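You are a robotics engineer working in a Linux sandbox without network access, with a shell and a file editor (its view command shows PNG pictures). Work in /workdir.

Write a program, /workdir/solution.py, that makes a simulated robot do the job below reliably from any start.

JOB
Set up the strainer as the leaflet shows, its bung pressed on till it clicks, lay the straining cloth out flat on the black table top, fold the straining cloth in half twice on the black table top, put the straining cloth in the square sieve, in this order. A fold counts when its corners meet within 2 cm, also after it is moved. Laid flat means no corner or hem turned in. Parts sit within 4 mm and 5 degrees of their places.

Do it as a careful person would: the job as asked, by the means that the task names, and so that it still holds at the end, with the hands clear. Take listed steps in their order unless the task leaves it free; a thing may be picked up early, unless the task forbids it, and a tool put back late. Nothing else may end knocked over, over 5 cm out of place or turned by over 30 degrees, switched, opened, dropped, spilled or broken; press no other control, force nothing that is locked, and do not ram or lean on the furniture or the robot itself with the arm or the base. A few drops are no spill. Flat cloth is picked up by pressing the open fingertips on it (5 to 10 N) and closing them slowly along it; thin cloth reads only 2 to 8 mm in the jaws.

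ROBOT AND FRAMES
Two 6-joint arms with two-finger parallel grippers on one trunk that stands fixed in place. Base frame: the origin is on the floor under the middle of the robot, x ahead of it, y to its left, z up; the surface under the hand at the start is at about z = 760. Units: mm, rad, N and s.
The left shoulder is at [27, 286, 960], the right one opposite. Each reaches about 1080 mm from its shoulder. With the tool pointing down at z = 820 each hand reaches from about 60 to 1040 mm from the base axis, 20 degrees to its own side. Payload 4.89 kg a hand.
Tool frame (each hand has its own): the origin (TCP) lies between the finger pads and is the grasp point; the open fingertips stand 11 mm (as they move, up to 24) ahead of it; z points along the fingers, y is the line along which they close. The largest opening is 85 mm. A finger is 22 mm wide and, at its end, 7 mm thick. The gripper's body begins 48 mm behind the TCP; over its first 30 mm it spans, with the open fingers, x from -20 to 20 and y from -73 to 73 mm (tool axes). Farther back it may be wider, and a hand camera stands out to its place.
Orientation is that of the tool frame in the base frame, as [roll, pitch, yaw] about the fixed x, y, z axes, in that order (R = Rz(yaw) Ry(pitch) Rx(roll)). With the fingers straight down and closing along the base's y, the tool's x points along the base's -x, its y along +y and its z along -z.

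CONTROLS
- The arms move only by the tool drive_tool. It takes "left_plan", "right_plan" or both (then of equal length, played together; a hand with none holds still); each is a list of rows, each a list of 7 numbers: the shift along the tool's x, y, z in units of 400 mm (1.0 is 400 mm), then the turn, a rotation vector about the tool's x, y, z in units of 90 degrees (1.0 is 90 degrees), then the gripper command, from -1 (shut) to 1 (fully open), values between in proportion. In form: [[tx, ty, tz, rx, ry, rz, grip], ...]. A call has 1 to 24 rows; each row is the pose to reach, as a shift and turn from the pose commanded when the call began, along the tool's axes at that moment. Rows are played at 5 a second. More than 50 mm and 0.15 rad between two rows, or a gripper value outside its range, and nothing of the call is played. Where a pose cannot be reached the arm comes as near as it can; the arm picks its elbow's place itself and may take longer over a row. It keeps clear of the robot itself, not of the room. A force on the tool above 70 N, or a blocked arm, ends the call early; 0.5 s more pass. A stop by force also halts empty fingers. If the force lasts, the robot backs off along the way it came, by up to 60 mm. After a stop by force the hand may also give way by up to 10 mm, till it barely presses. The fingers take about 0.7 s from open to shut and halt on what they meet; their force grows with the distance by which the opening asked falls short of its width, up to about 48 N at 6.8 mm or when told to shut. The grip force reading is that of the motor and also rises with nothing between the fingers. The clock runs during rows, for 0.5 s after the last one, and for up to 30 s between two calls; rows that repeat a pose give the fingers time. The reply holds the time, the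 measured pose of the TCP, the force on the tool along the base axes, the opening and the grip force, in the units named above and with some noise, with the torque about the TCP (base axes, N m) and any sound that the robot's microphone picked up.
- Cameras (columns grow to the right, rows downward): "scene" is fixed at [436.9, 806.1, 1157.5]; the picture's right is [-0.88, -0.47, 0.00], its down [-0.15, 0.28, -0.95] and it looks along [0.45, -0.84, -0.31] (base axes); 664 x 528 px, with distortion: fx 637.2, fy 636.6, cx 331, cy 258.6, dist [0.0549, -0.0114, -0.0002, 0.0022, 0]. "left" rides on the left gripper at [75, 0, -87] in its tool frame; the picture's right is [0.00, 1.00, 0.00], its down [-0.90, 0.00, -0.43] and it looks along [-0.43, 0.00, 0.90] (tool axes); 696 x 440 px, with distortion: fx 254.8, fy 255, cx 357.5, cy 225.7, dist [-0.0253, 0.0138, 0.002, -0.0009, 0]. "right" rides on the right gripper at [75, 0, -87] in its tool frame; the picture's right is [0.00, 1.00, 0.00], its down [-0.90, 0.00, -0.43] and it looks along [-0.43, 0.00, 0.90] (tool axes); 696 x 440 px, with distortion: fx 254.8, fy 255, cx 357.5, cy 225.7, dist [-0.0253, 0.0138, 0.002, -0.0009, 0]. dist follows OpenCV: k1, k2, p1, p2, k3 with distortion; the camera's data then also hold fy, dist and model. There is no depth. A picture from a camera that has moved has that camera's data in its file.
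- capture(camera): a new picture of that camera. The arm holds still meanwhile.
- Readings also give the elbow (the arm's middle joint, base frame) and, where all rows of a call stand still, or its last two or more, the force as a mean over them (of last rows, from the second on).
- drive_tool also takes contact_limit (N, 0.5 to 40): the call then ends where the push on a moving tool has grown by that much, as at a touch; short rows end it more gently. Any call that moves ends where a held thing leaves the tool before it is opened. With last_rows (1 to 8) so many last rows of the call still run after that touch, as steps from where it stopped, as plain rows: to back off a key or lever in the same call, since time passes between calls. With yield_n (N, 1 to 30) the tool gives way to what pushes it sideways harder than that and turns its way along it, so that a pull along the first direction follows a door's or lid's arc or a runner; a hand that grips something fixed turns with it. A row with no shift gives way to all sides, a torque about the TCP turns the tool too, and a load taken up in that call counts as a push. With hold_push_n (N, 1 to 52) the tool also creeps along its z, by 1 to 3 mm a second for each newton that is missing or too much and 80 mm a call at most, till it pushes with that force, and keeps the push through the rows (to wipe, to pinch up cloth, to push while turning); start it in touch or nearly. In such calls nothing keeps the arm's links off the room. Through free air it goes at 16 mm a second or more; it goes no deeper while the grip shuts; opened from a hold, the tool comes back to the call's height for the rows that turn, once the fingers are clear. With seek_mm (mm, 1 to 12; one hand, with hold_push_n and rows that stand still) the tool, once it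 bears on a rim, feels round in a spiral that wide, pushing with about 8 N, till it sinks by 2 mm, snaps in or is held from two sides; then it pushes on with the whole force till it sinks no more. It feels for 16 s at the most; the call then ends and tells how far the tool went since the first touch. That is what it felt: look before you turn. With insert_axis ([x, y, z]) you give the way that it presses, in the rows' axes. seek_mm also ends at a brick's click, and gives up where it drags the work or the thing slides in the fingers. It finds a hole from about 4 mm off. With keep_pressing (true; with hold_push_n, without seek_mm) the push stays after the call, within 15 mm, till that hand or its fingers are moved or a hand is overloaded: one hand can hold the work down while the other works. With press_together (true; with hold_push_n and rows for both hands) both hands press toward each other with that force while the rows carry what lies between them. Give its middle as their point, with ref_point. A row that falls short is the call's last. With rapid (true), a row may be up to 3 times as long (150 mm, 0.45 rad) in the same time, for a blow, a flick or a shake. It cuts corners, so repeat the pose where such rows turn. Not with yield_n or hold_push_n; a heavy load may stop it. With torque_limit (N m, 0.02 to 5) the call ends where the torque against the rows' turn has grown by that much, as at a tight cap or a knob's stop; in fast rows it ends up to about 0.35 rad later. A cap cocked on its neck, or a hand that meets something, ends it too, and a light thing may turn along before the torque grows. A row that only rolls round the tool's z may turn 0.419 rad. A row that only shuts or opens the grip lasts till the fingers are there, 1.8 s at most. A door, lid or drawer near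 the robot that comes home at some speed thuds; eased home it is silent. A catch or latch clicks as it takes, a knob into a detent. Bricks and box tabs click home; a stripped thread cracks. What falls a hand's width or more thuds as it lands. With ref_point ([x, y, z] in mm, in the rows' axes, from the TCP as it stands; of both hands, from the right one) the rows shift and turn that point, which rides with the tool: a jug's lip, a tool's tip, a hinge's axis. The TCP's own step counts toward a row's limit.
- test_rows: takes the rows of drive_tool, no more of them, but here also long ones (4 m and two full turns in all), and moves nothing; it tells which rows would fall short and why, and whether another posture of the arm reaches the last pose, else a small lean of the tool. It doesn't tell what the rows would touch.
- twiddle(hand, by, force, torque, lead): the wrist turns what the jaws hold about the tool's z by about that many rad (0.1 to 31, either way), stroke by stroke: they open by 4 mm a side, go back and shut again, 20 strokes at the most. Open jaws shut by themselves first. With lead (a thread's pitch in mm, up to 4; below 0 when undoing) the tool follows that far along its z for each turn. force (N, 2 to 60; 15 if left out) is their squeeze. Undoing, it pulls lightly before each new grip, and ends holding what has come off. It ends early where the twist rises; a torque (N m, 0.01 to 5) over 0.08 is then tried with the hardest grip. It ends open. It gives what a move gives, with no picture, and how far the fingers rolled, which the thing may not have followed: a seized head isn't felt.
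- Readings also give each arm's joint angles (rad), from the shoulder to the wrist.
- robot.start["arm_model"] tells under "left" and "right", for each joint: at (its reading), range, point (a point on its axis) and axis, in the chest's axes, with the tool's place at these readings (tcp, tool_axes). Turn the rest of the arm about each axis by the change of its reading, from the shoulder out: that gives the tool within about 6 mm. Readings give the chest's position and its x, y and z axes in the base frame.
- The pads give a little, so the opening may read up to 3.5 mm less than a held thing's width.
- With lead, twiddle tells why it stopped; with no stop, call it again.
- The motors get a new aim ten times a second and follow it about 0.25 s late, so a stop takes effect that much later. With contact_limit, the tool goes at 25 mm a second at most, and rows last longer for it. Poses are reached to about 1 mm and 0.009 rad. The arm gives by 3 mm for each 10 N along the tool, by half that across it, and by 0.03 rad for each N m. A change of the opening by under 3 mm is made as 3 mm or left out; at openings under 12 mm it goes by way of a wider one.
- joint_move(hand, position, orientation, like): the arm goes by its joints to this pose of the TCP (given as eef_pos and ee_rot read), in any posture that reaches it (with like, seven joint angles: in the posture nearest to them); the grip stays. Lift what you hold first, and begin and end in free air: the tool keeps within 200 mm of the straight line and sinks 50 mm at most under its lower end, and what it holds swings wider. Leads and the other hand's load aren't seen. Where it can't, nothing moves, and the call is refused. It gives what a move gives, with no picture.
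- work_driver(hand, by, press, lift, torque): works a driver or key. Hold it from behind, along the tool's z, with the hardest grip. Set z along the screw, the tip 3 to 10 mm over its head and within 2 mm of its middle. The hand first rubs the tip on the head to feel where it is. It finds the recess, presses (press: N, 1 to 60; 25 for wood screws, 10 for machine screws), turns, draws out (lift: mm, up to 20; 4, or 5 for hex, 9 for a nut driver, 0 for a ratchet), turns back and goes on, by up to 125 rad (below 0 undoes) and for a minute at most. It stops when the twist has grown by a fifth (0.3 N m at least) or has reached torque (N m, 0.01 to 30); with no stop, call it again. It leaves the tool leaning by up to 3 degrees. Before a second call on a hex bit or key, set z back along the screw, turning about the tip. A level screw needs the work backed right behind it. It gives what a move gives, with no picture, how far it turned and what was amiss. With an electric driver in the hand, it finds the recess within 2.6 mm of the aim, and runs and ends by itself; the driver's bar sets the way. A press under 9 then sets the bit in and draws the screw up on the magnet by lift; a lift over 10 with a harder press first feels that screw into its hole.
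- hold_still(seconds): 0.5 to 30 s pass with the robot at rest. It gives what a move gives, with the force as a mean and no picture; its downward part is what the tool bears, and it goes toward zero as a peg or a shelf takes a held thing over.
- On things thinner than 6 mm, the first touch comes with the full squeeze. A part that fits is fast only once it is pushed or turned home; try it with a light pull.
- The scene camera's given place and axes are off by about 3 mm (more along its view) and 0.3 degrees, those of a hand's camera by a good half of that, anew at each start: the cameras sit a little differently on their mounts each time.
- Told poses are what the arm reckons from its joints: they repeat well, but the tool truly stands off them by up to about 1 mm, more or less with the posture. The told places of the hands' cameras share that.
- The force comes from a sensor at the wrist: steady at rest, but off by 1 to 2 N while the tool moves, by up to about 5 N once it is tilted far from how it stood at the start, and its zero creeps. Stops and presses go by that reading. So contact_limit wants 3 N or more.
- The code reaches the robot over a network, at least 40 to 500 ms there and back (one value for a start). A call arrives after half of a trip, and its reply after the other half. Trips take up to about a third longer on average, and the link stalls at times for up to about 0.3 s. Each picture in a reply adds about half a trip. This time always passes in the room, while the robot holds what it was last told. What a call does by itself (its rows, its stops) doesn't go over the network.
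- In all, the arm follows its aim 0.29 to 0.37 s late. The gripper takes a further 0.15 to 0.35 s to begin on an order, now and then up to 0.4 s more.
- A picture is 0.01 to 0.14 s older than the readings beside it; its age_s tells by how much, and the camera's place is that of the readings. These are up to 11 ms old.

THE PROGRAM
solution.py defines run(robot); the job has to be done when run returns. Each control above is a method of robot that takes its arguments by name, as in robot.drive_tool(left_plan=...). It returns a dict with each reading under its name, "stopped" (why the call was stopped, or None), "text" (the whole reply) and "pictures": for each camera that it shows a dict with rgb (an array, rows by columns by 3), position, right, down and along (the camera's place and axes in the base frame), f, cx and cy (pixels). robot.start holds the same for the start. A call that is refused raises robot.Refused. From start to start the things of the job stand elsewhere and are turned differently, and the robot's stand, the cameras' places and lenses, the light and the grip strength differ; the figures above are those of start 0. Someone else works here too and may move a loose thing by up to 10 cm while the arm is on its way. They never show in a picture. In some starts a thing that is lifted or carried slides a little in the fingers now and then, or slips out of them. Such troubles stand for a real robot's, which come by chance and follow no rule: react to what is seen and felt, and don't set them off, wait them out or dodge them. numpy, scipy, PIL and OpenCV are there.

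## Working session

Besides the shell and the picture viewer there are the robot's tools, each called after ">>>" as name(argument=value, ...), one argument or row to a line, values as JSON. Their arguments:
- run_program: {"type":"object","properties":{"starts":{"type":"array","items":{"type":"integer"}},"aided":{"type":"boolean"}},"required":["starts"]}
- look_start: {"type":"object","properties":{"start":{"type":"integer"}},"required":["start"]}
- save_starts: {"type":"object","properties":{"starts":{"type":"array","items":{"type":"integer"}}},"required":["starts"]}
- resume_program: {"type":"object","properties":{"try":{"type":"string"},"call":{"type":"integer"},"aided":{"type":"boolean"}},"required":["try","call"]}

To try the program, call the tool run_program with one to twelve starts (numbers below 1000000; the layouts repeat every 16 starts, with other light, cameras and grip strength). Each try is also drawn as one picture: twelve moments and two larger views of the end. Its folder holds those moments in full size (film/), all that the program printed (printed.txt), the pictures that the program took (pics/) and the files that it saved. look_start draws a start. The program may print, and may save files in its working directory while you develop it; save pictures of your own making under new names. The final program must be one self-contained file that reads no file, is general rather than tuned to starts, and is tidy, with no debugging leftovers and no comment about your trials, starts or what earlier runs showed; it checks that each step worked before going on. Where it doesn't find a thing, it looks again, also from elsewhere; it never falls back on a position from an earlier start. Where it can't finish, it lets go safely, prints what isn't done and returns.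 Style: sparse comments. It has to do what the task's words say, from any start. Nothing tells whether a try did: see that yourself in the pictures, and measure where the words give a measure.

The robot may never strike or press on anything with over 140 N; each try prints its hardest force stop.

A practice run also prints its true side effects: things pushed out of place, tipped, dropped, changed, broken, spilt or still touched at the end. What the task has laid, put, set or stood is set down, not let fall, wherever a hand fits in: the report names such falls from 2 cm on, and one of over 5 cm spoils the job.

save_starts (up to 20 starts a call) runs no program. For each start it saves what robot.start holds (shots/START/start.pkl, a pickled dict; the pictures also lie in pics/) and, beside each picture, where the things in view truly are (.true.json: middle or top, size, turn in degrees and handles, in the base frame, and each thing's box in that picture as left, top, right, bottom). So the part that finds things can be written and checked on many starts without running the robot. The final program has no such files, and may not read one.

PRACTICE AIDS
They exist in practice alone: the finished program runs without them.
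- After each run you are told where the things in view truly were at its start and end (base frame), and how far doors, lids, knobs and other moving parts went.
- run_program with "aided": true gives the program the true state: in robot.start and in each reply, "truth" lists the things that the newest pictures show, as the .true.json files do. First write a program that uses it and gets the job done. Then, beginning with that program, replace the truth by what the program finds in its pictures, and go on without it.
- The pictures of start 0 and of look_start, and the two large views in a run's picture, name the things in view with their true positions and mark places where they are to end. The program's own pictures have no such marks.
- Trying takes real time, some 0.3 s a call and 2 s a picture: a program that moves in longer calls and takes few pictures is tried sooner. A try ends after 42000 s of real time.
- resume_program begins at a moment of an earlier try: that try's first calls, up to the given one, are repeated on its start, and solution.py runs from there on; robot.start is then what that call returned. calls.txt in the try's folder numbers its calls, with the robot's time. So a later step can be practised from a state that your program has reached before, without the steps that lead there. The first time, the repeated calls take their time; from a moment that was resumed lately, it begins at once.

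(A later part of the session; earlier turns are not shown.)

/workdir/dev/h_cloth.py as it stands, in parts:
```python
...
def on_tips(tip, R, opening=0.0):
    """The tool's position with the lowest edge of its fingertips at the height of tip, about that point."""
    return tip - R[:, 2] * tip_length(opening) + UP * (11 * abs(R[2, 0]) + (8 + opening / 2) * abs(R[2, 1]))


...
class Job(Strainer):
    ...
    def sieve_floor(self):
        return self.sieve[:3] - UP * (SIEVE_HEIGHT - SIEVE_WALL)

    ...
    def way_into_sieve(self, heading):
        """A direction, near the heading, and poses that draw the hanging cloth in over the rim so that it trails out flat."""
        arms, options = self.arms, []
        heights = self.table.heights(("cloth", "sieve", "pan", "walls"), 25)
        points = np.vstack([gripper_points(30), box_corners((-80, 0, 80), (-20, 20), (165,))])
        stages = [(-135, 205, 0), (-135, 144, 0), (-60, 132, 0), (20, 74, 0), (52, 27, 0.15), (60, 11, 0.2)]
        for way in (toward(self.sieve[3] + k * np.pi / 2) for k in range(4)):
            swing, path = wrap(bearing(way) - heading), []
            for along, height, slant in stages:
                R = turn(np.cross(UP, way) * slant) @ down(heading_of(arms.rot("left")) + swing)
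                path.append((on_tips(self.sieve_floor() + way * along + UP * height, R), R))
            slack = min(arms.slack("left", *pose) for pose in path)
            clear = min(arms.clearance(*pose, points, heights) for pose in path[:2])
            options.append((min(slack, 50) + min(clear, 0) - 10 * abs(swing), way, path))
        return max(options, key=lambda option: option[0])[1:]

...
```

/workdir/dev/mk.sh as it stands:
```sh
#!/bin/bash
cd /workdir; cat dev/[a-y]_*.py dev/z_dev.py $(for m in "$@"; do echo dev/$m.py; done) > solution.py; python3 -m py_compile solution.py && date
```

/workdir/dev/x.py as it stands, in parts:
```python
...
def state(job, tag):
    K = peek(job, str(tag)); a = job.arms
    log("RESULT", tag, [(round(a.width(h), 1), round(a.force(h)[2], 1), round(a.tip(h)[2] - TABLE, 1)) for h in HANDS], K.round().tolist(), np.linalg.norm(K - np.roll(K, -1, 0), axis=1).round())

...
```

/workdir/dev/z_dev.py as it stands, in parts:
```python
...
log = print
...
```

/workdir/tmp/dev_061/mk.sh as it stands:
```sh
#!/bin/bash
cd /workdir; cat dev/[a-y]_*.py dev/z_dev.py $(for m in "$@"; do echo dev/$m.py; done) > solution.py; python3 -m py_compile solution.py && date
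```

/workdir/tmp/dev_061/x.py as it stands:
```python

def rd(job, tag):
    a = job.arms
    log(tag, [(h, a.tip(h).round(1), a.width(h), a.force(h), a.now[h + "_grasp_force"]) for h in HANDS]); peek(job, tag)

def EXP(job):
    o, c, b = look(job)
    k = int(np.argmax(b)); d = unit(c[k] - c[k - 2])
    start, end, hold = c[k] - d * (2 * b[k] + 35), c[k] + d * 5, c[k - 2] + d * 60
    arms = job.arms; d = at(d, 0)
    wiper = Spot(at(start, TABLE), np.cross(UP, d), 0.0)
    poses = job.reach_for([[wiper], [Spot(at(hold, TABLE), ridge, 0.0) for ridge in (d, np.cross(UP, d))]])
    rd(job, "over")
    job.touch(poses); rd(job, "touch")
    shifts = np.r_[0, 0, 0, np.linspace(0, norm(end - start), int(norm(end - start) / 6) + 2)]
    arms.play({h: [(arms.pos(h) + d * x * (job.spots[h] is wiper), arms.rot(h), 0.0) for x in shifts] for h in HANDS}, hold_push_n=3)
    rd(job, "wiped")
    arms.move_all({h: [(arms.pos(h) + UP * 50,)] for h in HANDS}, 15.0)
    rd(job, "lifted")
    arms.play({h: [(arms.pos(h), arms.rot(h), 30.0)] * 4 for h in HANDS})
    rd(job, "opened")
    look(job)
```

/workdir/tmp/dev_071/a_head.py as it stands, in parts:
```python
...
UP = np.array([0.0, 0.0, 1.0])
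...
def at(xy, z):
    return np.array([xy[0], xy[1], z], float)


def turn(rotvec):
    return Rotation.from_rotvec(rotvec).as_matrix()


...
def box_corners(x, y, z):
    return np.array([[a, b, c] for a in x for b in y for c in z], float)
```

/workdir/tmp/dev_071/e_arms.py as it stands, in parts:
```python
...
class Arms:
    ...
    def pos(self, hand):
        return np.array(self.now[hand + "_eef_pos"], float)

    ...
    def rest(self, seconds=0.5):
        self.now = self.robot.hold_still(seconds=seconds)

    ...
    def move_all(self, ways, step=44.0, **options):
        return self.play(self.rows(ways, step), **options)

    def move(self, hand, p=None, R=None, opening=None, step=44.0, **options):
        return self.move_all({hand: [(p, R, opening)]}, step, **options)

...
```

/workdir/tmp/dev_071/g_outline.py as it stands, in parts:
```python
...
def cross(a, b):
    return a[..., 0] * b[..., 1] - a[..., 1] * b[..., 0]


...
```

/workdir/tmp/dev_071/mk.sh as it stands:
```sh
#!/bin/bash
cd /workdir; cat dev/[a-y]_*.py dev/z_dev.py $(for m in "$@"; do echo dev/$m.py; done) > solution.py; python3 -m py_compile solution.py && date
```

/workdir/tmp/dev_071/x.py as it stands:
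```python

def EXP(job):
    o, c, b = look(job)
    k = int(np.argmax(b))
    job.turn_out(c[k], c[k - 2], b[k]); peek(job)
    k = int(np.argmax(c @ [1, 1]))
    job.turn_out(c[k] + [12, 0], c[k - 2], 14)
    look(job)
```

View /workdir/tmp/a.png

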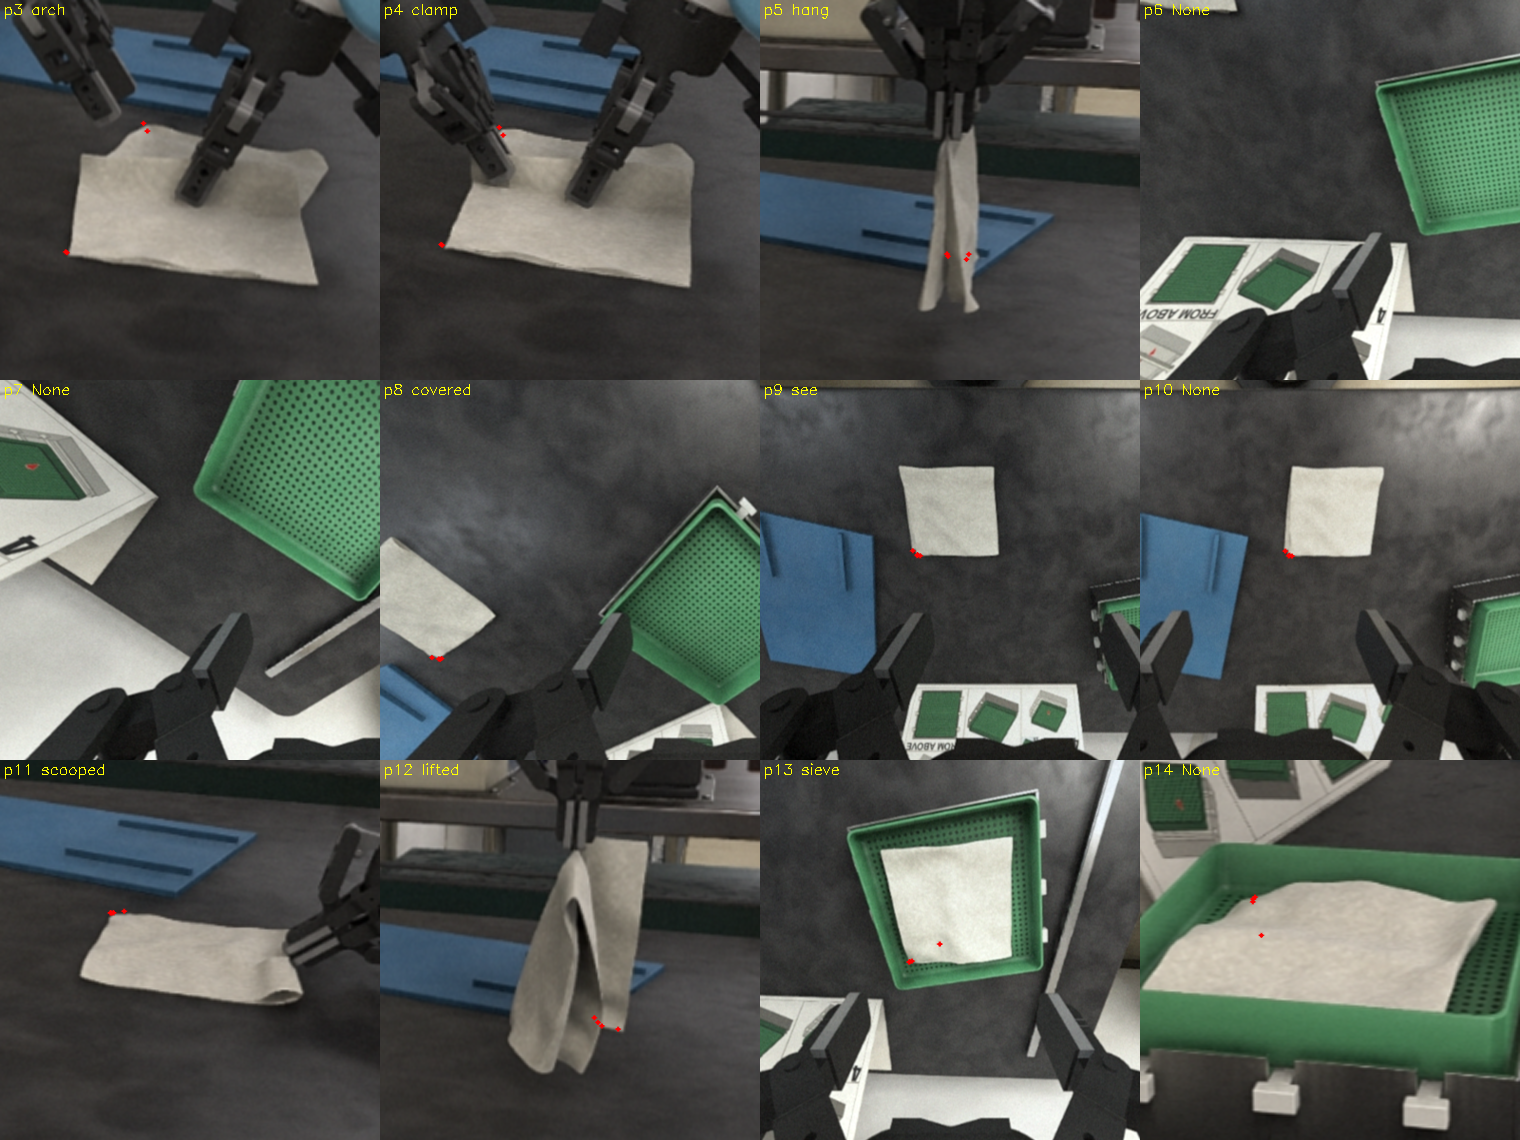

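```bash
cd /workdir
sed -n 398,410p runs/084_start44/calls.txt
python3 - <<'E'
p='/workdir/dev/x.py';s=open(p).read()
s=s[:s.index("def EXP")]+'''def path_for(job, way, stages, base):
    out = []
    for along, height, slant in stages:
        R = turn(np.cross(UP, way) * slant) @ base
        out.append((on_tips(job.sieve_floor() + way * along + UP * height, R), R))
    return out

def EXP(job):
    arms = job.arms; arms.asked["left"] = 0.0
    way, path = job.way_into_sieve(np.pi)
    base = path[0][1]
    log("way", way, job.sieve_floor())
    for trial in range(2):
        path = path_for(job, way, [(-135, 205, 0), (-135, 144, 0), (-75, 105, 0), (-40, 45, 0.2), (0, 18, 0.3), (25, 14, 0.3), (42, 12, 0.3), (60, 11, 0.3)], base)
        arms.move_all({"left": [(at(arms.pos("left"), path[0][0][2]),), path[0]]}, 22.0)
        arms.rest(0.5)
        for k in range(1, len(path)):
            arms.move_all({"left": path[k:k + 1]}, 10.0)
            if trial == 0: state(job, k)
        state(job, "end")
        arms.move("left", on_tips(job.sieve_floor() - way * 20 + UP * 205, base), base, step=14.0)
'''
open(p,'w').write(s)
E
dev/mk.sh stdata m18 x
```

```text
398 892.0 s drive_tool
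399 894.5 s drive_tool
400 897.0 s drive_tool
401 897.2 s capture
402 902.1 s drive_tool
403 902.3 s capture
404 908.2 s drive_tool
405 910.1 s drive_tool
406 911.9 s hold_still
407 917.5 s drive_tool
408 920.2 s drive_tool
409 921.8 s drive_tool
410 924.7 s drive_tool
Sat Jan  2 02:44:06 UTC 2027
```

>>> resume_program(
  try="084_start44",
  call=403,
  aided=true,
)

```text
start 44: the program ran to its end; ended at 954 s after 30 calls; force stops 0; side effects: st cloth is still touched; picture: runs/085_start44/film.png
truly, at the start (base frame, mm): straining pan middle [727.0, 451.0, 790.0], turned 103.0 degrees; support bar middle [528.0, -228.0, 781.0], turned -103.0 degrees; support bar middle [572.0, -239.0, 781.0], turned -103.0 degrees; support bar middle [617.0, -250.0, 781.0], turned -103.0 degrees; square sieve middle [807.0, -313.0, 786.0], turned 33.0 degrees; drain bung middle [527.0, 192.0, 772.0], turned -175.0 degrees; straining cloth middle [718.0, 46.0, 780.0], its own corners [[692.0, 30.0, 761.0], [756.0, -39.0, 761.0], [773.0, 38.0, 816.0], [611.0, 144.0, 761.0]], 23% lying open; black table top top [725.0, 100.0, 760.0], turned 0.0 degrees; square sieve top [807.0, -313.0, 772.0], turned 33.0 degrees; sieve board middle [691.0, -268.0, 768.0], turned -103.0 degrees
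truly, at the end (base frame, mm): straining pan middle [727.0, 451.0, 790.0], turned 103.0 degrees; support bar middle [659.0, 437.0, 803.0], turned -77.0 degrees; support bar middle [728.0, 451.0, 803.0], turned -77.0 degrees; support bar middle [796.0, 467.0, 803.0], turned -78.0 degrees; square sieve middle [728.0, 451.0, 827.0], turned 12.0 degrees; straining cloth middle [743.0, 448.0, 935.0], its own corners [[727.0, 401.0, 862.0], [723.0, 412.0, 862.0], [712.0, 414.0, 867.0], [730.0, 400.0, 866.0]], 7% lying open; black table top top [725.0, 100.0, 760.0], turned 0.0 degrees; square sieve top [728.0, 451.0, 813.0], turned 102.0 degrees; aluminium guide bar middle [750.0, 630.0, 769.0], turned -2.0 degrees; sieve board middle [691.0, -268.0, 768.0], turned -103.0 degrees
```

```bash
cd /workdir; dev/pics 1 400 4 | head -40
```

```text
085_start44
[0 0s p0] way [-0.98 -0.21  0.  ] [726.27 450.8  811.73]
[5 914s p1] RESULT 1 [(1.7, -0.6, 195.6), (85.2, 0.7, 259.0)] [[855.0, 411.0, 803.0], [852.0, 417.0, 805.0], [822.0, 447.0, 839.0], [858.0, 412.0, 807.0]] [ 7. 54. 60.  5.]
[7 916s p2] RESULT 2 [(1.7, -0.8, 157.1), (85.2, 0.6, 259.0)] [[861.0, 397.0, 784.0], [850.0, 413.0, 786.0], [820.0, 446.0, 845.0], [863.0, 398.0, 788.0]] [20. 74. 86.  5.]
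[9 919s p3] RESULT 3 [(1.7, -0.5, 98.7), (85.2, 0.6, 259.0)] [[866.0, 397.0, 792.0], [849.0, 415.0, 795.0], [822.0, 449.0, 846.0], [868.0, 398.0, 796.0]] [25. 67. 85.  5.]
[11 922s p4] RESULT 4 [(1.7, -0.8, 71.9), (85.2, 0.6, 259.0)] [[872.0, 409.0, 844.0], [863.0, 420.0, 839.0], [831.0, 451.0, 832.0], [870.0, 407.0, 847.0]] [15. 45. 61.  4.]
[13 924s p5] RESULT 5 [(1.7, -0.5, 67.8), (85.2, 0.4, 259.0)] [[851.0, 394.0, 847.0], [838.0, 422.0, 846.0], [836.0, 425.0, 819.0], [848.0, 396.0, 849.0]] [31. 27. 43.  4.]
[15 925s p6] RESULT 6 [(1.7, 0.0, 66.4), (85.2, 0.6, 259.0)] [[836.0, 396.0, 817.0], [834.0, 399.0, 815.0], [828.0, 405.0, 824.0], [835.0, 392.0, 825.0]] [ 4. 12. 15.  9.]
[17 927s p7] RESULT 7 [(1.7, 1.3, 65.1), (85.2, 0.7, 259.0)] [[820.0, 389.0, 818.0], [818.0, 390.0, 817.0], [812.0, 397.0, 826.0], [818.0, 386.0, 825.0]] [ 2. 13. 13.  8.]
[18 927s p8] RESULT end [(1.7, 1.3, 65.1), (85.2, 0.7, 259.0)] [[820.0, 389.0, 818.0], [818.0, 390.0, 817.0], [812.0, 397.0, 826.0], [818.0, 386.0, 825.0]] [ 2. 13. 13.  8.]
[29 949s p9] RESULT end [(1.7, 1.4, 65.1), (85.2, 0.9, 259.0)] [[819.0, 379.0, 817.0], [816.0, 379.0, 815.0], [802.0, 373.0, 822.0], [816.0, 380.0, 820.0]] [ 4. 17. 16.  4.]
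```

View /workdir/tmp/a.png

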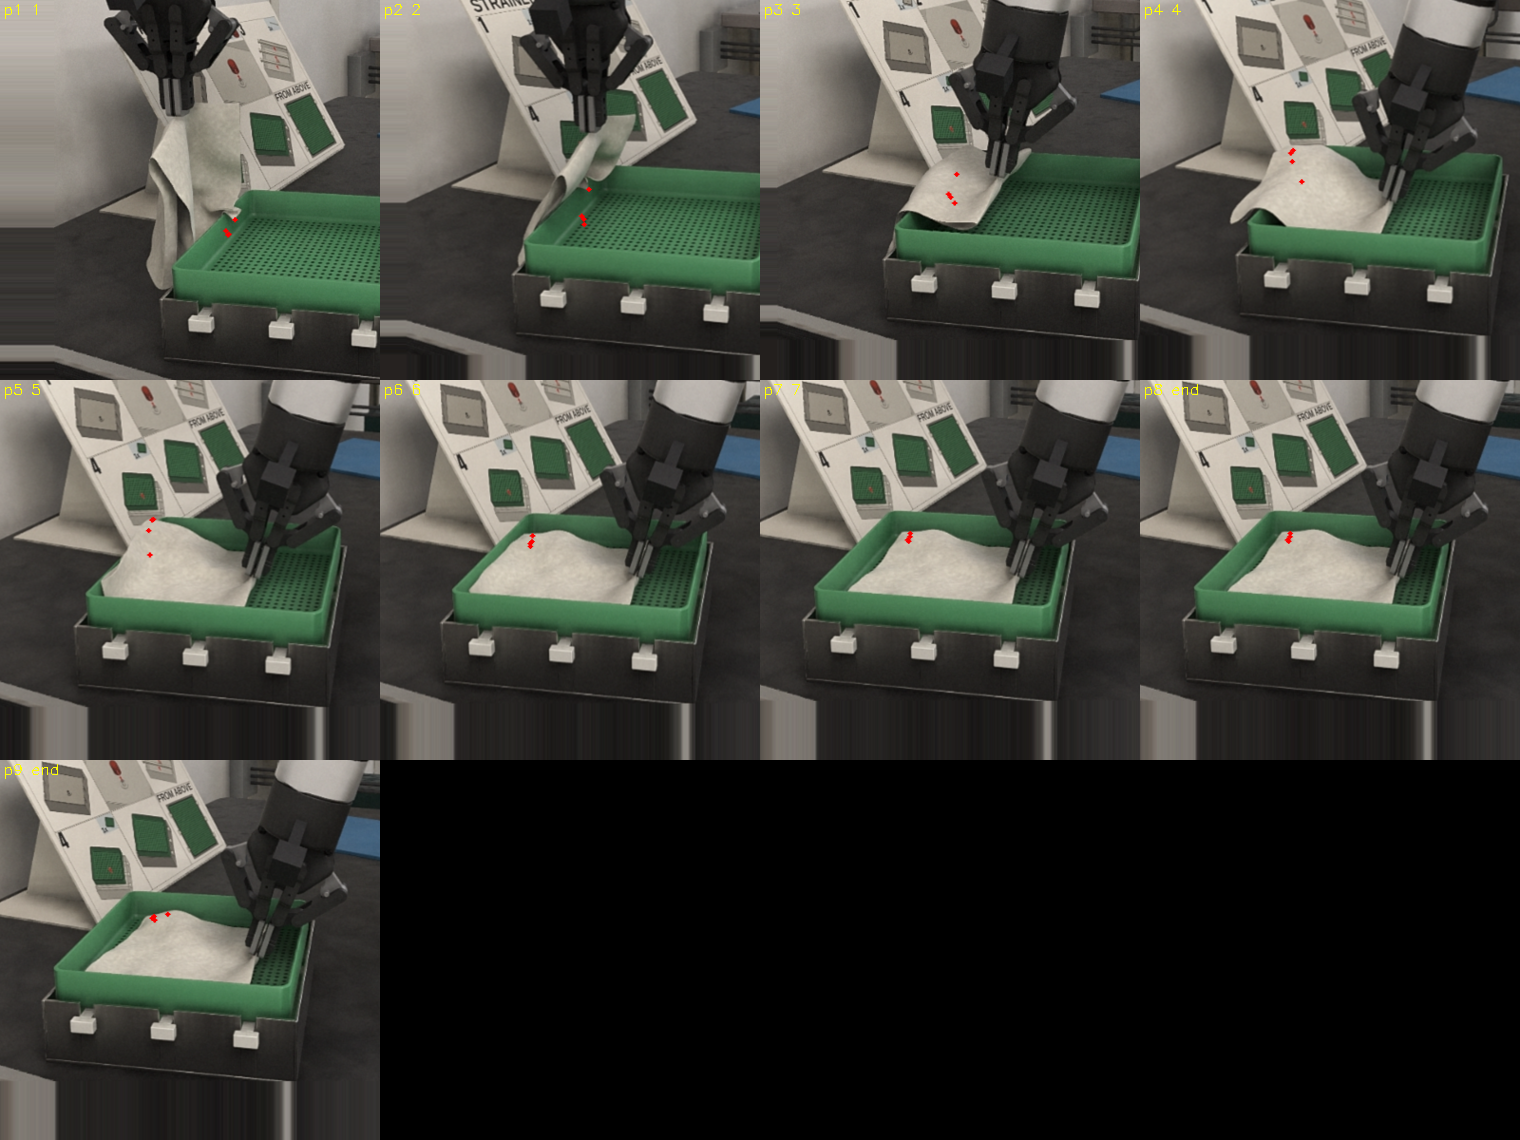

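```bash
cd /workdir
python3 - <<'E'
p='/workdir/dev/h_cloth.py';s=open(p).read()
s=s.replace("stages = [(-135, 205, 0), (-135, 144, 0), (-60, 132, 0), (20, 74, 0), (52, 27, 0.15), (60, 11, 0.2)]",
"stages = [(-180, 230, 0), (-180, 146, 0), (-115, 135, 0), (-75, 105, 0), (-40, 45, 0.2), (0, 18, 0.3), (60, 11, 0.3)]")
s=s.replace("box_corners((-80, 0, 80), (-20, 20), (165,))","box_corners((-80, 0, 80), (-25, 25), (170,))")
open(p,'w').write(s)
E
grep -h -B3 "ACT fold 1" runs/0[5-7]*_start*/log.txt | grep -E "truth|quad" | awk 'NR%3!=1' | cut -c1-200 | sed 's/^\[[^]]*\]//' | paste - - | sed 's/quad \[\[.*\]\] \[/ | [/' | cut -c1-230
```

```text
    truth [[743, 150, 765], [429, 137, 761], [444, -170, 763], [750, -163, 761]] 768.0 0.99 [314 307 306 313]	  | [311. 317. 315. 309.] [3. 5. 1. 3.] 4.4 1.007 0.0
    truth [[730, -137, 761], [733, 168, 769], [432, 166, 772], [414, -134, 764]] 775.0 0.97 [305 301 300 316]	  | [319. 305. 313. 309.] [3. 6. 1. 6.] 8.9 0.989 0.0
    truth [[460, 185, 761], [419, -123, 767], [726, -166, 765], [760, 136, 770]] 771.0 0.97 [310 310 303 304]	  | [314. 315. 316. 310.] [1. 4. 9. 5.] 7.7 1.0 0.0
    truth [[394, 128, 761], [392, -187, 761], [706, -186, 761], [708, 126, 761]] 770.0 1.0 [315 314 312 314]	  | [316. 316. 319. 315.] [2. 5. 4. 1.] 4.9 1.017 0.0
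    truth [[227, -26, 761], [534, -19, 761], [539, 296, 762], [223, 287, 761]] 768.0 1.0 [307 315 316 313]	  | [312. 314. 317. 310.] [1. 5. 3. 4.] 5.8 1.013 0.0
    truth [[373, 233, 761], [389, -78, 767], [694, -67, 761], [686, 245, 761]] 767.0 0.97 [311 305 312 313]	  | [311. 316. 316. 316.] [3. 4. 4. 3.] 4.5 1.005 0.0
    truth [[373, 233, 761], [389, -78, 767], [694, -67, 761], [686, 245, 761]] 767.0 0.97 [311 305 312 313]	  | [313. 316. 314. 316.] [3. 6. 3. 3.] 5.2 1.005 0.0
    truth [[328, -50, 761], [638, -68, 761], [650, 241, 761], [342, 257, 761]] 769.0 0.98 [310 309 308 307]	  | [315. 313. 307. 311.] [3. 4. 6. 4.] 6.7 1.002 0.0
    truth [[313, -44, 761], [630, -51, 761], [630, 260, 761], [317, 271, 763]] 766.0 0.99 [317 311 313 315]	  | [319. 315. 317. 316.] [1. 2. 7. 2.] 6.5 1.023 0.0
    truth [[318, 91, 761], [621, 54, 762], [599, -255, 761], [290, -221, 765]] 773.0 0.98 [305 309 310 313]	  | [316. 311. 321. 316.] [3. 4. 8. 3.] 10.0 1.008 0.022116903633491312
    truth [[442, 188, 773], [441, -118, 761], [754, -110, 766], [742, 199, 764]] 773.0 0.97 [306 313 309 300]	  | [314. 313. 306. 315.] [5. 3. 3. 5.] 6.8 0.998 0.0
    truth [[448, 194, 768], [424, -118, 761], [737, -136, 761], [755, 171, 765]] 768.0 0.98 [313 313 307 307]	  | [315. 314. 316. 319.] [3. 5. 6. 5.] 4.6 1.01 0.0
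    truth [[251, 154, 761], [293, -156, 761], [602, -123, 761], [561, 187, 761]] 770.0 0.97 [312 310 312 311]	  | [312. 318. 314. 316.] [3. 7. 5. 3.] 6.2 0.988 0.0
    truth [[578, -127, 763], [267, -118, 773], [279, 190, 765], [582, 184, 764]] 773.0 0.98 [311 308 303 311]	  | [319. 315. 308. 314.] [6. 4. 4. 3.] 5.8 1.0 0.0
    truth [[568, -126, 761], [258, -124, 772], [254, 182, 766], [562, 189, 761]] 772.0 1.0 [310 306 308 315]	  | [317. 318. 313. 313.] [5. 5. 4. 2.] 6.0 1.015 0.0
    truth [[585, 256, 763], [276, 251, 774], [262, -55, 761], [578, -57, 761]] 774.0 1.0 [309 306 316 313]	  | [318. 315. 317. 318.] [3. 4. 4. 7.] 6.5 1.014 0.0
    truth [[239, 292, 762], [227, -19, 761], [545, -24, 761], [544, 290, 766]] 766.0 0.98 [311 318 314 305]	  | [320. 318. 315. 314.] [2. 4. 5. 4.] 5.6 1.016 0.0315955766192733
    truth [[214, 287, 761], [213, -24, 762], [531, -22, 762], [528, 293, 765]] 767.0 0.99 [311 318 315 314]	  | [320. 317. 319. 314.] [2. 2. 3. 4.] 4.1 1.02 0.14173228346456693
    truth [[225, 280, 762], [227, -34, 761], [541, -27, 762], [535, 283, 766]] 768.0 1.0 [314 314 310 310]	  | [315. 318. 315. 316.] [3. 4. 3. 2.] 3.6 1.022 0.0
    truth [[390, 227, 761], [378, -87, 761], [696, -89, 761], [699, 220, 764]] 767.0 0.98 [314 318 309 309]	  | [317. 313. 316. 317.] [3. 3. 3. 2.] 4.0 1.013 0.0
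    truth [[379, 230, 761], [369, -81, 761], [684, -82, 764], [688, 225, 767]] 767.0 0.97 [311 315 307 309]	  | [314. 313. 312. 311.] [1. 3. 1. 2.] 7.1 1.002 0.0
    truth [[280, -46, 761], [588, -60, 761], [590, 254, 766], [280, 261, 762]] 768.0 0.97 [308 314 310 307]	  | [313. 314. 312. 309.] [5. 2. 1. 1.] 4.7 0.993 0.0
    truth [[284, -83, 763], [586, -5, 761], [505, 291, 776], [203, 217, 761]] 776.0 0.99 [311 307 311 310]	  | [317. 314. 309. 318.] [3. 7. 3. 8.] 7.6 1.003 0.07496012759170653
    truth [[596, 178, 761], [282, 185, 763], [285, -130, 761], [584, -131, 767]] 774.0 0.98 [314 315 299 309]	  | [307. 312. 316. 315.] [3. 4. 6. 2.] 5.2 1.001 0.0
    truth [[611, 158, 764], [300, 171, 761], [286, -142, 761], [595, -142, 772]] 772.0 0.98 [311 313 309 300]	  | [320. 306. 315. 313.] [4. 6. 2. 1.] 8.9 0.998 0.0
    truth [[602, 177, 761], [291, 185, 761], [281, -129, 762], [593, -127, 770]] 770.0 0.98 [311 314 312 304]	  | [319. 310. 314. 312.] [2. 4. 3. 2.] 5.8 1.012 0.0
    truth [[598, -98, 761], [594, 210, 761], [286, 210, 761], [290, -99, 761]] 769.0 0.97 [308 308 309 308]	  | [306. 317. 310. 313.] [5. 6. 2. 0.] 5.5 0.99 0.0
    truth [[290, 231, 761], [287, -76, 774], [594, -96, 762], [598, 212, 770]] 774.0 0.97 [307 307 308 308]	  | [315. 315. 315. 315.] [8. 5. 2. 2.] 6.0 0.996 0.0
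    truth [[254, -42, 762], [240, 272, 761], [548, 289, 761], [565, -24, 762]] 768.0 0.99 [314 308 313 311]	  | [316. 314. 312. 316.] [2. 4. 4. 3.] 5.1 1.011 0.02527646129541864
```

```bash
cd /workdir; dev/lg2 079 79 72 68 70 73 75 | cut -c1-170
```

```text
== 79

180 p57 641,51 699,-25 730,62^ 581,173 o0.21 a0.21 |hem st0 l609,163 r668,47 w1.5/2.0 sp195 tow@297,132x1.0/1.0/0.0
200 p60 285,44 294,34 342,45^ 348,208 o0.24 a0.23 |pair st1 r363,-17 l355,166 w0.0/1.5 !the fingers didn't get hold of the cloth
216 p62 278,39 285,38 338,43^ 350,199 o0.24 a0.23 |pair st1 r341,-16 l333,174 w2.0/1.5 sp301 away@523,136
237 p65 318,149 514,-80^ 406,42 553,258 o0.47 a0.43 |pair st0 l342,133 r514,-52 w1.5/1.5 sp300 tow@333,126x1.0/3.0/0.0
257 p68 324,274 366,-16 353,110^ 361,112 o0.3 a0.29 |bulge st1 r371,1 l409,168 w2.0/1.5 sp208 away@508,121x1.0/9.0/0.0
277 p71 382,269 449,25 365,145 386,243 o0.33 a0.34 |hem st2 l392,132 r459,14 w1.5/2.0 sp137 tow@279,135
296 p74 520,-30 305,56 282,230 546,207 o0.6 a0.60 |pair st0 r521,191 l303,211 w2.0/1.5 sp225 away@523,136
317 p77 236,-27 240,287 529,294 536,-15 o0.95 a0.96 S304/302/295/312 b4 s9 |smooth
332 p79 254,-42 240,272 548,289 565,-24 o0.99 a1.01 cut S316/314/312/316 b4 s5 |fold 1 r411,-10 l395,261 w1.5/2.0 sp272 tow@419,144x1.0/16.0/0.55
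350 p82 463,-62 617,211 617,209 462,-61^ o0.52 a0.52 cut S157/310/159/318 b6 s4 |fold 2 r525,87 l424,141 w10.3/5.9 sp106 tow@447,79 !sieve [680.39 358.16 843.65   1.49  -
380 p89 609,103 609,56 562,-7 585,19 o0.28 a0.28 |pair st0 #1 l454,134 r443,-3 w4.0/1.5 sp136 tow@279,135
399 p92 455,181 456,128 397,54 424,74 o0.26 a0.26 |hem st1 l394,207 r266,182 w2.4/0.4 !the fingers didn't get hold of the cloth
415 p94 463,191 459,145 412,74 431,98 o0.28 a0.28 |hem st1 l300,202 r299,77 w4.4/0.0 !the fingers didn't get hold of the cloth
431 p96 456,173 446,127 396,66 414,83 o0.28 a0.27 |bulge st1 l394,219 r282,128 w2.9/1.5 sp178 tow@297,132x1.0/1.0/0.0
451 p99 413,221 421,193 401,100 382,150 o0.26 a0.25 |bulge st2 l271,128 r338,52 w1.5/0.0 !the fingers didn't get hold of the cloth
467 p101 425,220 434,191 424,86 389,146 o0.27 a0.26 |bulge st2 r394,91 l333,220 w2.0/2.4 sp154 away@523,136
487 p104 431,300 449,219 545,41 384,204 o0.34 a0.34 |pair st0 r531,65 l444,273 w2.0/2.0 sp380 away@526,154x1.0/4.0/0.0 !the left hand can't get there
514 p109 279,414 259,209 300,-16 258,238 o0.3 a0.27 cut |bulge st0 r293,13 l276,250 w2.0/2.9 sp254 away@532,178x1.0/19.0/0.0
534 p112 388,395^ 474,226 568,25 390,239 o0.34 a0.34 |hem st1 l406,247 r532,82 w1.5/2.4 sp213 tow@315,129x1.0/2.0/0.0
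553 p115 532,252 388,47 302,-49 313,237 o0.54 a0.54 |hem st0 l508,238 r443,66 w1.5/1.5 sp183 away@523,136
573 p118 538,246 480,16 244,-69 243,240 o0.87 a0.89 S247/296/299/312 b7 s34 |pair st0 r517,225 l268,228 w2.0/1.5 sp234 away@523,136
594 p121 534,-29 232,-1 252,311 502,238 o0.95 a0.96 S308/307/280/313 b11 s20 |pair st0 r257,11 l512,-13 w1.5/1.5 sp238 away@523,136 !Stopped: no success with the cloth. N
== 72

141 p44 602,45 681,-63 753,56 528,172 o0.37 a0.37 |pair st0 l548,152 r644,-6 w1.6/2.9 sp258 tow@300,71x1.0/4.0/0.0
160 p47 348,-12 380,-122 402,37 270,222 o0.5 a0.51 |pair st0 r381,-112 l393,105 w2.1/2.3 sp240 away@547,100
183 p52 289,46 564,-35 500,180 413,311 o0.69 a0.70 cut |pair st0 r551,-25 l561,228 w1.6/2.9 sp239 away@547,100
206 p57 299,20 559,-22 480,181 400,310 o0.69 a0.71 cut |pair st1 l404,280 r319,40 w2.1/2.1 sp237 tow@300,71x1.0/4.0/0.0
225 p60 306,-81 592,-15 530,262^ 267,225 o0.88 a0.89 S295/295/273/313 b9 s32 |smooth
243 p64 288,-74 588,-4 500,283^ 205,218 o0.94 a0.96 cut S313/307/301/311 b9 s8 |smooth
258 p66 284,-83 586,-5 505,291^ 203,217 o0.99 a1.00 cut S317/314/309/318 b8 s8 |fold 1 r432,-25 l362,237 w2.1/2.1 sp276 tow@399,60x1.0/4.0/0.7
276 p69 584,-37 583,-35 478,252^ 475,257 o0.52 a0.51 S159/317/157/320 b5 s4 |fold 2 l512,103 r405,62 w2.9/3.6 sp108 tow@447,61 !sieve [562.28 415.54 843.38   0.06   0.01 
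306 p76 574,140 566,138 531,138 582,120 o0.25 GAP54 a0.25 S152/156/164/154 b6 s4 |transfer l415,58 w1.6 !in sieve [138. 215. 146. 147.] 1.125665086981869 0.15133531157270
342 p81 436,115^ 369,209 483,180 524,148 o0.31 a0.31 |hem st0 r516,127 l427,218 w1.6/7.3 sp139 away@547,100
362 p84 502,72 335,216 268,-23 547,34 o0.66 a0.66 |pair st0 r292,-12 l526,24 w1.6/0.0 !the fingers didn't get hold of the cloth
378 p86 506,61 330,197 277,-36 553,28 o0.63 a0.63 |pair st0 r540,143 l302,188 w2.3/7.5 sp233 away@547,100
399 p89 477,-17 557,216^ 320,195 449,-19 o0.67 a0.68 |hem st1 r345,181 l536,232 w1.6/2.1 sp198 tow@282,68x1.0/1.0/0.0
419 p92 490,71 252,170^ 268,-51 512,14 o0.6 a0.61 |hem st2 r506,141 l317,162 w2.1/2.3 sp201 away@547,100
440 p95 471,2 572,229^ 333,276 337,-2 o0.66 a0.68 |pair st3 #1 r530,9 l538,177 w2.1/2.1 sp166 away@547,100
460 p98 482,2 520,225 343,283 379,22 o0.59 a0.61 |pair st4 l359,258 w2.1
478 p100 534,59 505,226 293,213 482,112 o0.34 a0.34 |pair st0 r313,194 l541,68 w2.1/3.1 sp258 away@547,100
500 p103 530,272 407,176^ 541,-64 391,161^ o0.37 a0.39 |bulge st1 #2 l421,160 r527,5 w2.1/6.5 sp195 tow@282,68x1.0/1.0/0.0
519 p106 363,149 269,166^ 328,-87 242,184 o0.3 a0.29 |hem st2 l266,169 r321,-50 w1.3/3.1 sp254 tow@300,71x1.0/4.0/0.0
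539 p109 569,202 279,192 307,-75^ 464,-45 o0.66 a0.67 |pair st0 r544,187 l306,192 w1.6/2.1 sp214 away@547,100
560 p112 568,-35 531,256 260,205 276,-51 o0.84 a0.86 S292/294/296/281 b16 s25 |pair st0 r301,-36 l543,-27 w1.6/1.3 sp228 away@547,100
582 p115 538,254 263,245 281,-66 534,-21 o0.88 a0.90 S274/297/288/315 b7 s10 |smooth !Stopped: no success with the cloth. Not done: spread the cloth, fold it twice and pu
== 68

182 p54 706,78 768,29 807,184 571,154 o0.36 a0.36 |pair st0 r789,184 l596,160 w1.6/1.6 sp208 away@673,85
203 p57 395,229 379,-84 694,-82 688,207 o0.95 a0.97 S310/292/297/315 b6 s6 |smooth
218 p59 390,227 378,-87 696,-89 699,220 o0.98 a1.01 S317/313/316/317 b3 s4 |fold 1 r534,-69 l545,202 w2.1/1.6 sp274 tow@461,85
236 p62 603,242 603,-73 604,-68 599,243 o0.52 a0.52 S160/319/158/317 b3 s2 |fold 2 r581,84 l466,86 w9.9/2.3 !the fingers didn't get hold of the cloth
259 p65 601,210 604,-72 615,-49 596,211 o0.45 a0.47 S150/286/160/299 b6 s11 |pair st0 r590,-44 l581,184 w3.1/2.3 sp218 away@673,85
279 p68 691,223 689,-67 694,-45 679,228 o0.49 a0.50 S151/294/154/320 b9 s11 |pair st1 l539,218 r543,-42 w0.0/1.6 !the fingers didn't get hold of the cloth
297 p70 686,237 694,-71 693,-57 678,236 o0.51 a0.51 S158/307/152/322 b5 s4 |pair st1 l551,216 r555,-48 w2.1/1.3 sp236 tow@377,85
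316 p73 426,237 449,-38 513,-57 484,246 o0.43 a0.43 |pair st2 r511,-27 l492,217 w1.6/1.6 sp221 away@673,85
336 p76 379,230 369,-81 684,-82 688,225 o0.97 a1.00 S314/313/312/311 b3 s7 |fold 1 r525,-62 l531,206 w2.1/2.1 sp270 tow@461,85
354 p79 600,240 604,-73 605,-68 602,241 o0.51 a0.52 S159/316/160/317 b3 s2 |fold 2 r581,84 l465,83 w2.9/11.2 sp111 tow@447,61 !sieve [676.19 449.14 844.92   1.45   0.    
385 p86 572,-16 577,-16 560,-39 574,-15 o0.27 GAP29 a0.27 S144/167/162/148 b4 s12 |transfer l418,62 w0.0 !the cloth isn't in the fingers
400 p88 583,-16 589,-16 572,-39 585,-15 o0.27 GAP29 a0.27 |transfer l426,51 w1.3 !in sieve [156. 163. 166. 155.] 1.0653691826861102 0.006309148264984227 (array([2.77, 2.6
== 70

194 p59 698,46 735,-33 803,112 623,154 o0.32 a0.33 |bulge st0 l652,146 r754,-13 w0.0/2.2 !the fingers didn't get hold of the cloth
210 p61 694,43 743,-33 806,115 626,163 o0.34 a0.34 |bulge st0 #1 l655,152 r689,9 w0.0/3.2 !the fingers didn't get hold of the cloth
226 p63 688,51 763,-34 809,120 628,168 o0.35 a0.35 |bulge st0 l656,156 r775,-13 w1.4/2.2 sp379 tow@333,135x1.0/1.0/0.0
247 p66 375,174 292,-23 409,145 362,358 o0.26 a0.25 |hem st1 r296,39 l332,273 w1.4/3.2 sp273 tow@320,100
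267 p69 430,116 375,-64 450,174 371,321 o0.36 a0.36 |pair st2 r382,-51 l441,146 w1.4/1.1 sp203 away@589,100
287 p72 280,-46 588,-60 590,254 280,261 o0.97 a0.99 S313/314/312/309 b5 s5 |fold 1 r435,-32 l438,235 w1.4/2.2 sp273 tow@473,100x1.0/10.0/0.7
305 p75 611,-53 611,-57 614,255 614,255 o0.52 a0.51 S158/312/161/316 b3 s2 |fold 2 r596,98 l480,97 w2.9/2.9 sp110 tow@447,61 !sieve [733.06 387.72 843.64   1.49   0.    -
336 p82 570,-18 565,-20 570,-21 589,-4 o0.26 GAP29 a0.26 |pair st0 #1 l444,12 r570,-0 w1.4/0.0 !the fingers didn't get hold of the cloth
354 p84 572,-34 567,-35 559,-30 585,-34 o0.27 GAP27 a0.27 |pair st0 r571,-6 l466,103 w2.2/2.5 sp145 away@589,100
375 p87 423,192 439,270 544,16 594,49 o0.35 a0.37 |hem st0 l462,263 r572,214 w2.2/2.2 sp139 away@589,100
396 p90 434,87 576,189 396,28 433,-101 o0.35 a0.36 |pair st1 l449,75 r429,-97 w1.4/1.4 sp214 tow@320,100
419 p95 332,208 358,298 252,176 345,20 o0.37 a0.38 cut |hem st2 l402,275 r436,151 w2.2/2.5 sp127 away@589,100
439 p98 486,85 534,191^ 403,120 435,-25 o0.35 a0.36 |bulge st3 r436,-29 l579,36 w1.4/2.2 sp179 away@589,100
460 p101 406,236 440,260 437,30^ 493,39 o0.37 a0.38 |bulge st4 l439,240 w3.6
478 p103 417,374 435,352 400,198 509,218 o0.22 a0.21 |pair st5 r541,218 l444,358 w2.9/0.0 !the fingers didn't get hold of the cloth
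494 p105 409,373 421,354 398,198 518,211 o0.22 a0.21 |bulge st5 l531,205 r433,186 w2.5/2.2 sp165 away@589,100
516 p108 369,249 357,3 573,2 576,174 o0.57 a0.58 |pair st0 r383,17 l584,24 w1.1/2.2 sp196 away@589,100
538 p111 316,-31 590,-3 608,180 373,243^ o0.76 a0.78 |pair st0 r342,-18 l566,1 w2.5/2.5 sp190 away@589,100
560 p114 603,-33 597,254 373,295 337,47^ o0.85 a0.88 S301/282/255/286 b15 s20 |pair st0 r594,-8 l580,242 w2.2/2.5 sp244 away@589,100
580 p117 595,-64 623,220 375,313 342,52^ o0.9 a0.92 S298/300/263/293 b13 s24 |pair st1 r588,-37 l610,212 w2.2/2.5 sp222 away@589,100
600 p120 596,-56 604,215 346,304 333,40^ o0.92 a0.94 S299/284/295/292 b13 s26 |pair st2 r606,217 l367,287 w2.2/2.2 sp221 away@589,100
621 p123 337,-88 622,-30 609,257 349,198^ o0.9 a0.94 S309/295/294/305 b16 s20 |pair st3 r361,-72 l607,-19 w2.5/2.5 sp221 away@589,100 !Stopped: no success with the cloth.
== 73

181 p54 660,-47 764,-8^ 735,29 525,-21 o0.28 a0.28 |hem st0 l554,-13 r670,-35 w1.6/1.6 sp195 tow@377,31
201 p57 323,-1 304,-132 452,-7 380,157 o0.37 a0.37 |pair st0 r479,-68 l390,124 w2.4/2.0 sp229 away@580,31
221 p60 302,94 386,-65 537,-56^ 599,177 o0.72 a0.74 |pair st0 r579,156 l330,86 w1.6/1.2 sp241 away@580,31
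243 p63 603,176 289,175 303,-139 584,-114 o0.94 a0.98 S304/291/312/313 b7 s12 |smooth
258 p65 600,182 285,178 299,-137 595,-120 o0.98 a1.01 S314/306/317/316 b11 s8 |pair st0 r596,-92 l587,156 w1.6/1.6 sp221 away@580,31
278 p68 596,178 282,185 285,-130 584,-131 o0.98 a1.00 S307/312/316/315 b6 s5 |fold 1 r439,-109 l440,160 w2.0/1.6 sp273 tow@437,61
296 p71 579,216 577,221 578,-95 574,-94 o0.49 a0.52 S159/317/161/319 b5 s3 |fold 2 r560,62 l444,61 w3.2/4.4 sp111 tow@447,61 !sieve [711.56 379.69 844.63   1.49  -0.    -
327 p78 570,-19 573,-21 568,-21 564,-18 o0.26 GAP9 a0.25 S158/160/147/154 b3 s5 |transfer l418,61 w1.6 !in sieve [196. 182. 167. 100.] 1.162959043777516 0.192771084337349
363 p83 386,276 482,46 496,136 389,261 o0.23 a0.23 |bulge st0 l412,211 r492,70 w0.8/2.0 !the cloth isn't in the fingers
387 p85 426,9 392,-122 428,33 435,248 o0.53 a0.53 |hem st0 l429,225 r496,104 w2.0/2.0 sp137 away@580,31
407 p88 312,126 325,-57 488,-51 615,105 o0.65 a0.67 |pair st0 r589,102 l337,111 w2.4/1.6 sp236 away@580,31
429 p91 611,158 300,171 286,-142 595,-142 o0.98 a1.00 S320/306/315/313 b6 s9 |fold 1 r447,-123 l456,142 w1.6/2.0 sp269 tow@437,61
447 p94 579,218 575,219 578,-95 574,-90^ o0.49 a0.52 S160/317/160/318 b6 s4 |fold 2 r561,60 l445,60 w2.8/3.2 sp111 tow@447,61 !sieve [711.69 379.92 843.99   1.49  -0.    
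478 p101 563,-28 587,-6 588,0 568,-14 o0.27 GAP38 a0.27 |hem st0 r444,9 l459,137 w1.6/2.0 sp131 tow@377,31
497 p104 503,-52 504,63 416,49 430,-17 o0.24 a0.24 |bulge st1 l468,122 r481,-41 w2.0/2.0 sp172 away@580,31
517 p107 614,-56 536,127 321,67 322,-62 o0.54 a0.56 |pair st0 r345,-54 l589,-43 w2.0/1.6 sp222 away@580,31
539 p110 602,177 291,185 281,-129 593,-127 o0.98 a1.01 S319/310/314/312 b4 s6 |fold 1 r442,-109 l447,158 w1.6/1.6 sp270 tow@437,61
557 p113 579,219 574,218 577,-96 575,-90^ o0.49 a0.52 S163/317/160/319 b6 s4 |fold 2 r561,60 l444,61 w2.8/3.6 sp115 tow@447,61 !sieve [711.56 380.4  844.19   1.49  -0.   
588 p120 573,-21 578,-12 571,-21 564,-22 o0.25 GAP17 a0.25 S157/160/151/153 b4 s4 |transfer l421,63 w2.0 !in sieve [151. 178. 148. 158.] 1.0415747791890193 0.0 (array([5.
624 p125 366,268 361,227 385,243 432,216 o0.21 a0.21 |hem st0 r437,151 l358,259 w1.6/0.0 !the fingers didn't get hold of the cloth
640 p127 367,263 365,228 389,252 439,225 o0.22 a0.22 |pair st0 r535,200 l453,281 w3.2/2.0 sp92 away@580,31
661 p130 510,121 454,35 418,5^ 428,-1 o0.23 a0.23 |hem st1 r464,-63 l592,-28 w2.4/2.0 sp145 away@580,31 !Stopped: no success with the cloth. Not done: spread the cloth, f
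== 75

181 p54 667,110 775,92^ 819,157 609,251 o0.36 a0.35 cut |hem st0 l613,236 r647,114 w1.9/1.9 sp139 tow@374,67
200 p57 417,-38^ 511,-44 571,149 412,123 o0.46 a0.46 |pair st0 r429,-90 l551,125 w1.9/1.6 sp331 away@574,52
220 p60 535,-88 445,-28 594,227^ 409,48 o0.55 a0.56 |bulge st0 r579,-106 l425,-22 w0.0/0.0 !the fingers didn't get hold of the cloth
238 p62 526,-108 449,-29 582,230 408,50 o0.57 a0.57 |hem st0 r403,67 l535,175 w1.6/1.6 sp171 tow@374,67
257 p65 610,-101 610,208 358,223^ 381,-36 o0.81 a0.83 |pair st0 r600,-78 l599,182 w1.2/1.9 sp239 away@574,52
277 p68 598,-98 594,210 286,210 290,-99 o0.97 a0.99 S306/317/310/313 b6 s6 |fold 1 r442,-84 l440,186 w1.6/1.9 sp272 tow@437,61
295 p71 578,-92 579,219 577,223 577,-91 o0.5 a0.51 |fold 2 l557,61 r446,59 w2.4/2.4 sp103 tow@447,61 !sieve [615.33 433.76 844.37  -1.25   0.01  -0.  ] 1.0 !covered [614.
326 p78 567,141 556,161 580,157 584,122 o0.28 GAP49 a0.28 S140/178/168/151 b9 s12 |pair st0 r456,-3 l570,130 w1.6/1.9 sp144 away@574,52
348 p81 580,113 365,-65 382,-42 465,-24 o0.28 a0.29 |hem st1 r417,-96 l566,-42 w1.6/2.4 sp187 away@574,52
369 p84 421,206 525,-79 383,11 447,188 o0.43 a0.45 |pair st0 #1 r408,23 l448,145 w1.6/1.6 sp385 tow@374,67
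389 p87 428,298 467,76 372,-135 356,75 o0.39 a0.38 |pair st1 r487,84 l443,269 w1.6/0.0 !the fingers didn't get hold of the cloth
405 p89 420,306 491,77 380,-129 357,81^ o0.41 a0.40 |bulge st1 l414,278 r387,81 w1.6/2.9 sp215 tow@374,67
434 p98 375,190 485,-29 497,-157 366,-49 o0.35 a0.34 |bulge st2 l376,160 r391,-43 w1.9/3.6 sp219 tow@374,67
463 p107 359,192 474,-34 508,-152^ 365,-45 o0.33 a0.32 |bulge st3 r444,-148 l391,-41 w2.4/2.9 sp128 tow@374,67
483 p110 461,206 468,111 418,-42 496,74^ o0.33 a0.32 |pair st4 l399,-20 w1.6
510 p118 608,-5 485,196^ 408,241^ 488,63^ o0.28 a0.27 |bulge st5 r586,8 l450,86 w1.6/2.4 sp173 tow@374,67
530 p121 374,-44^ 591,44^ 579,188 366,108 o0.49 a0.50 |pair st6 #1 l571,56 r431,21 w1.6/1.6 sp142 away@574,52
551 p124 518,6 570,129 291,163 310,-126^ o0.78 a0.81 |pair st0 r555,129 l315,151 w1.9/1.9 sp217 away@574,52
573 p127 293,-129 582,-81 582,212 282,172^ o0.95 a0.98 S305/311/310/309 b14 s11 |pair st0 r560,194 l307,164 w1.6/1.9 sp234 away@574,52
595 p130 292,233 298,-63 590,-94 581,211 o0.95 a0.98 S309/304/306/308 b10 s11 |smooth
610 p132 290,231 293,-69 594,-96 598,212 o0.97 a1.00 S315/315/315/314 b11 s11 |sweep r314,-50 l515,131
619 p134 290,231 287,-76^ 594,-96 598,212 o0.97 a1.00 S315/315/315/315 b8 s6 |fold 1 r437,-72 l445,199 w1.9/1.9 sp275 tow@437,61 !Stopped: no success with the cloth. Not 
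```

```bash
cd /workdir; sed -i '/_S\["x"\] = self.pan/d' dev/h_cloth.py; dev/mk.sh m8
```

```text
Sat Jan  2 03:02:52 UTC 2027
```

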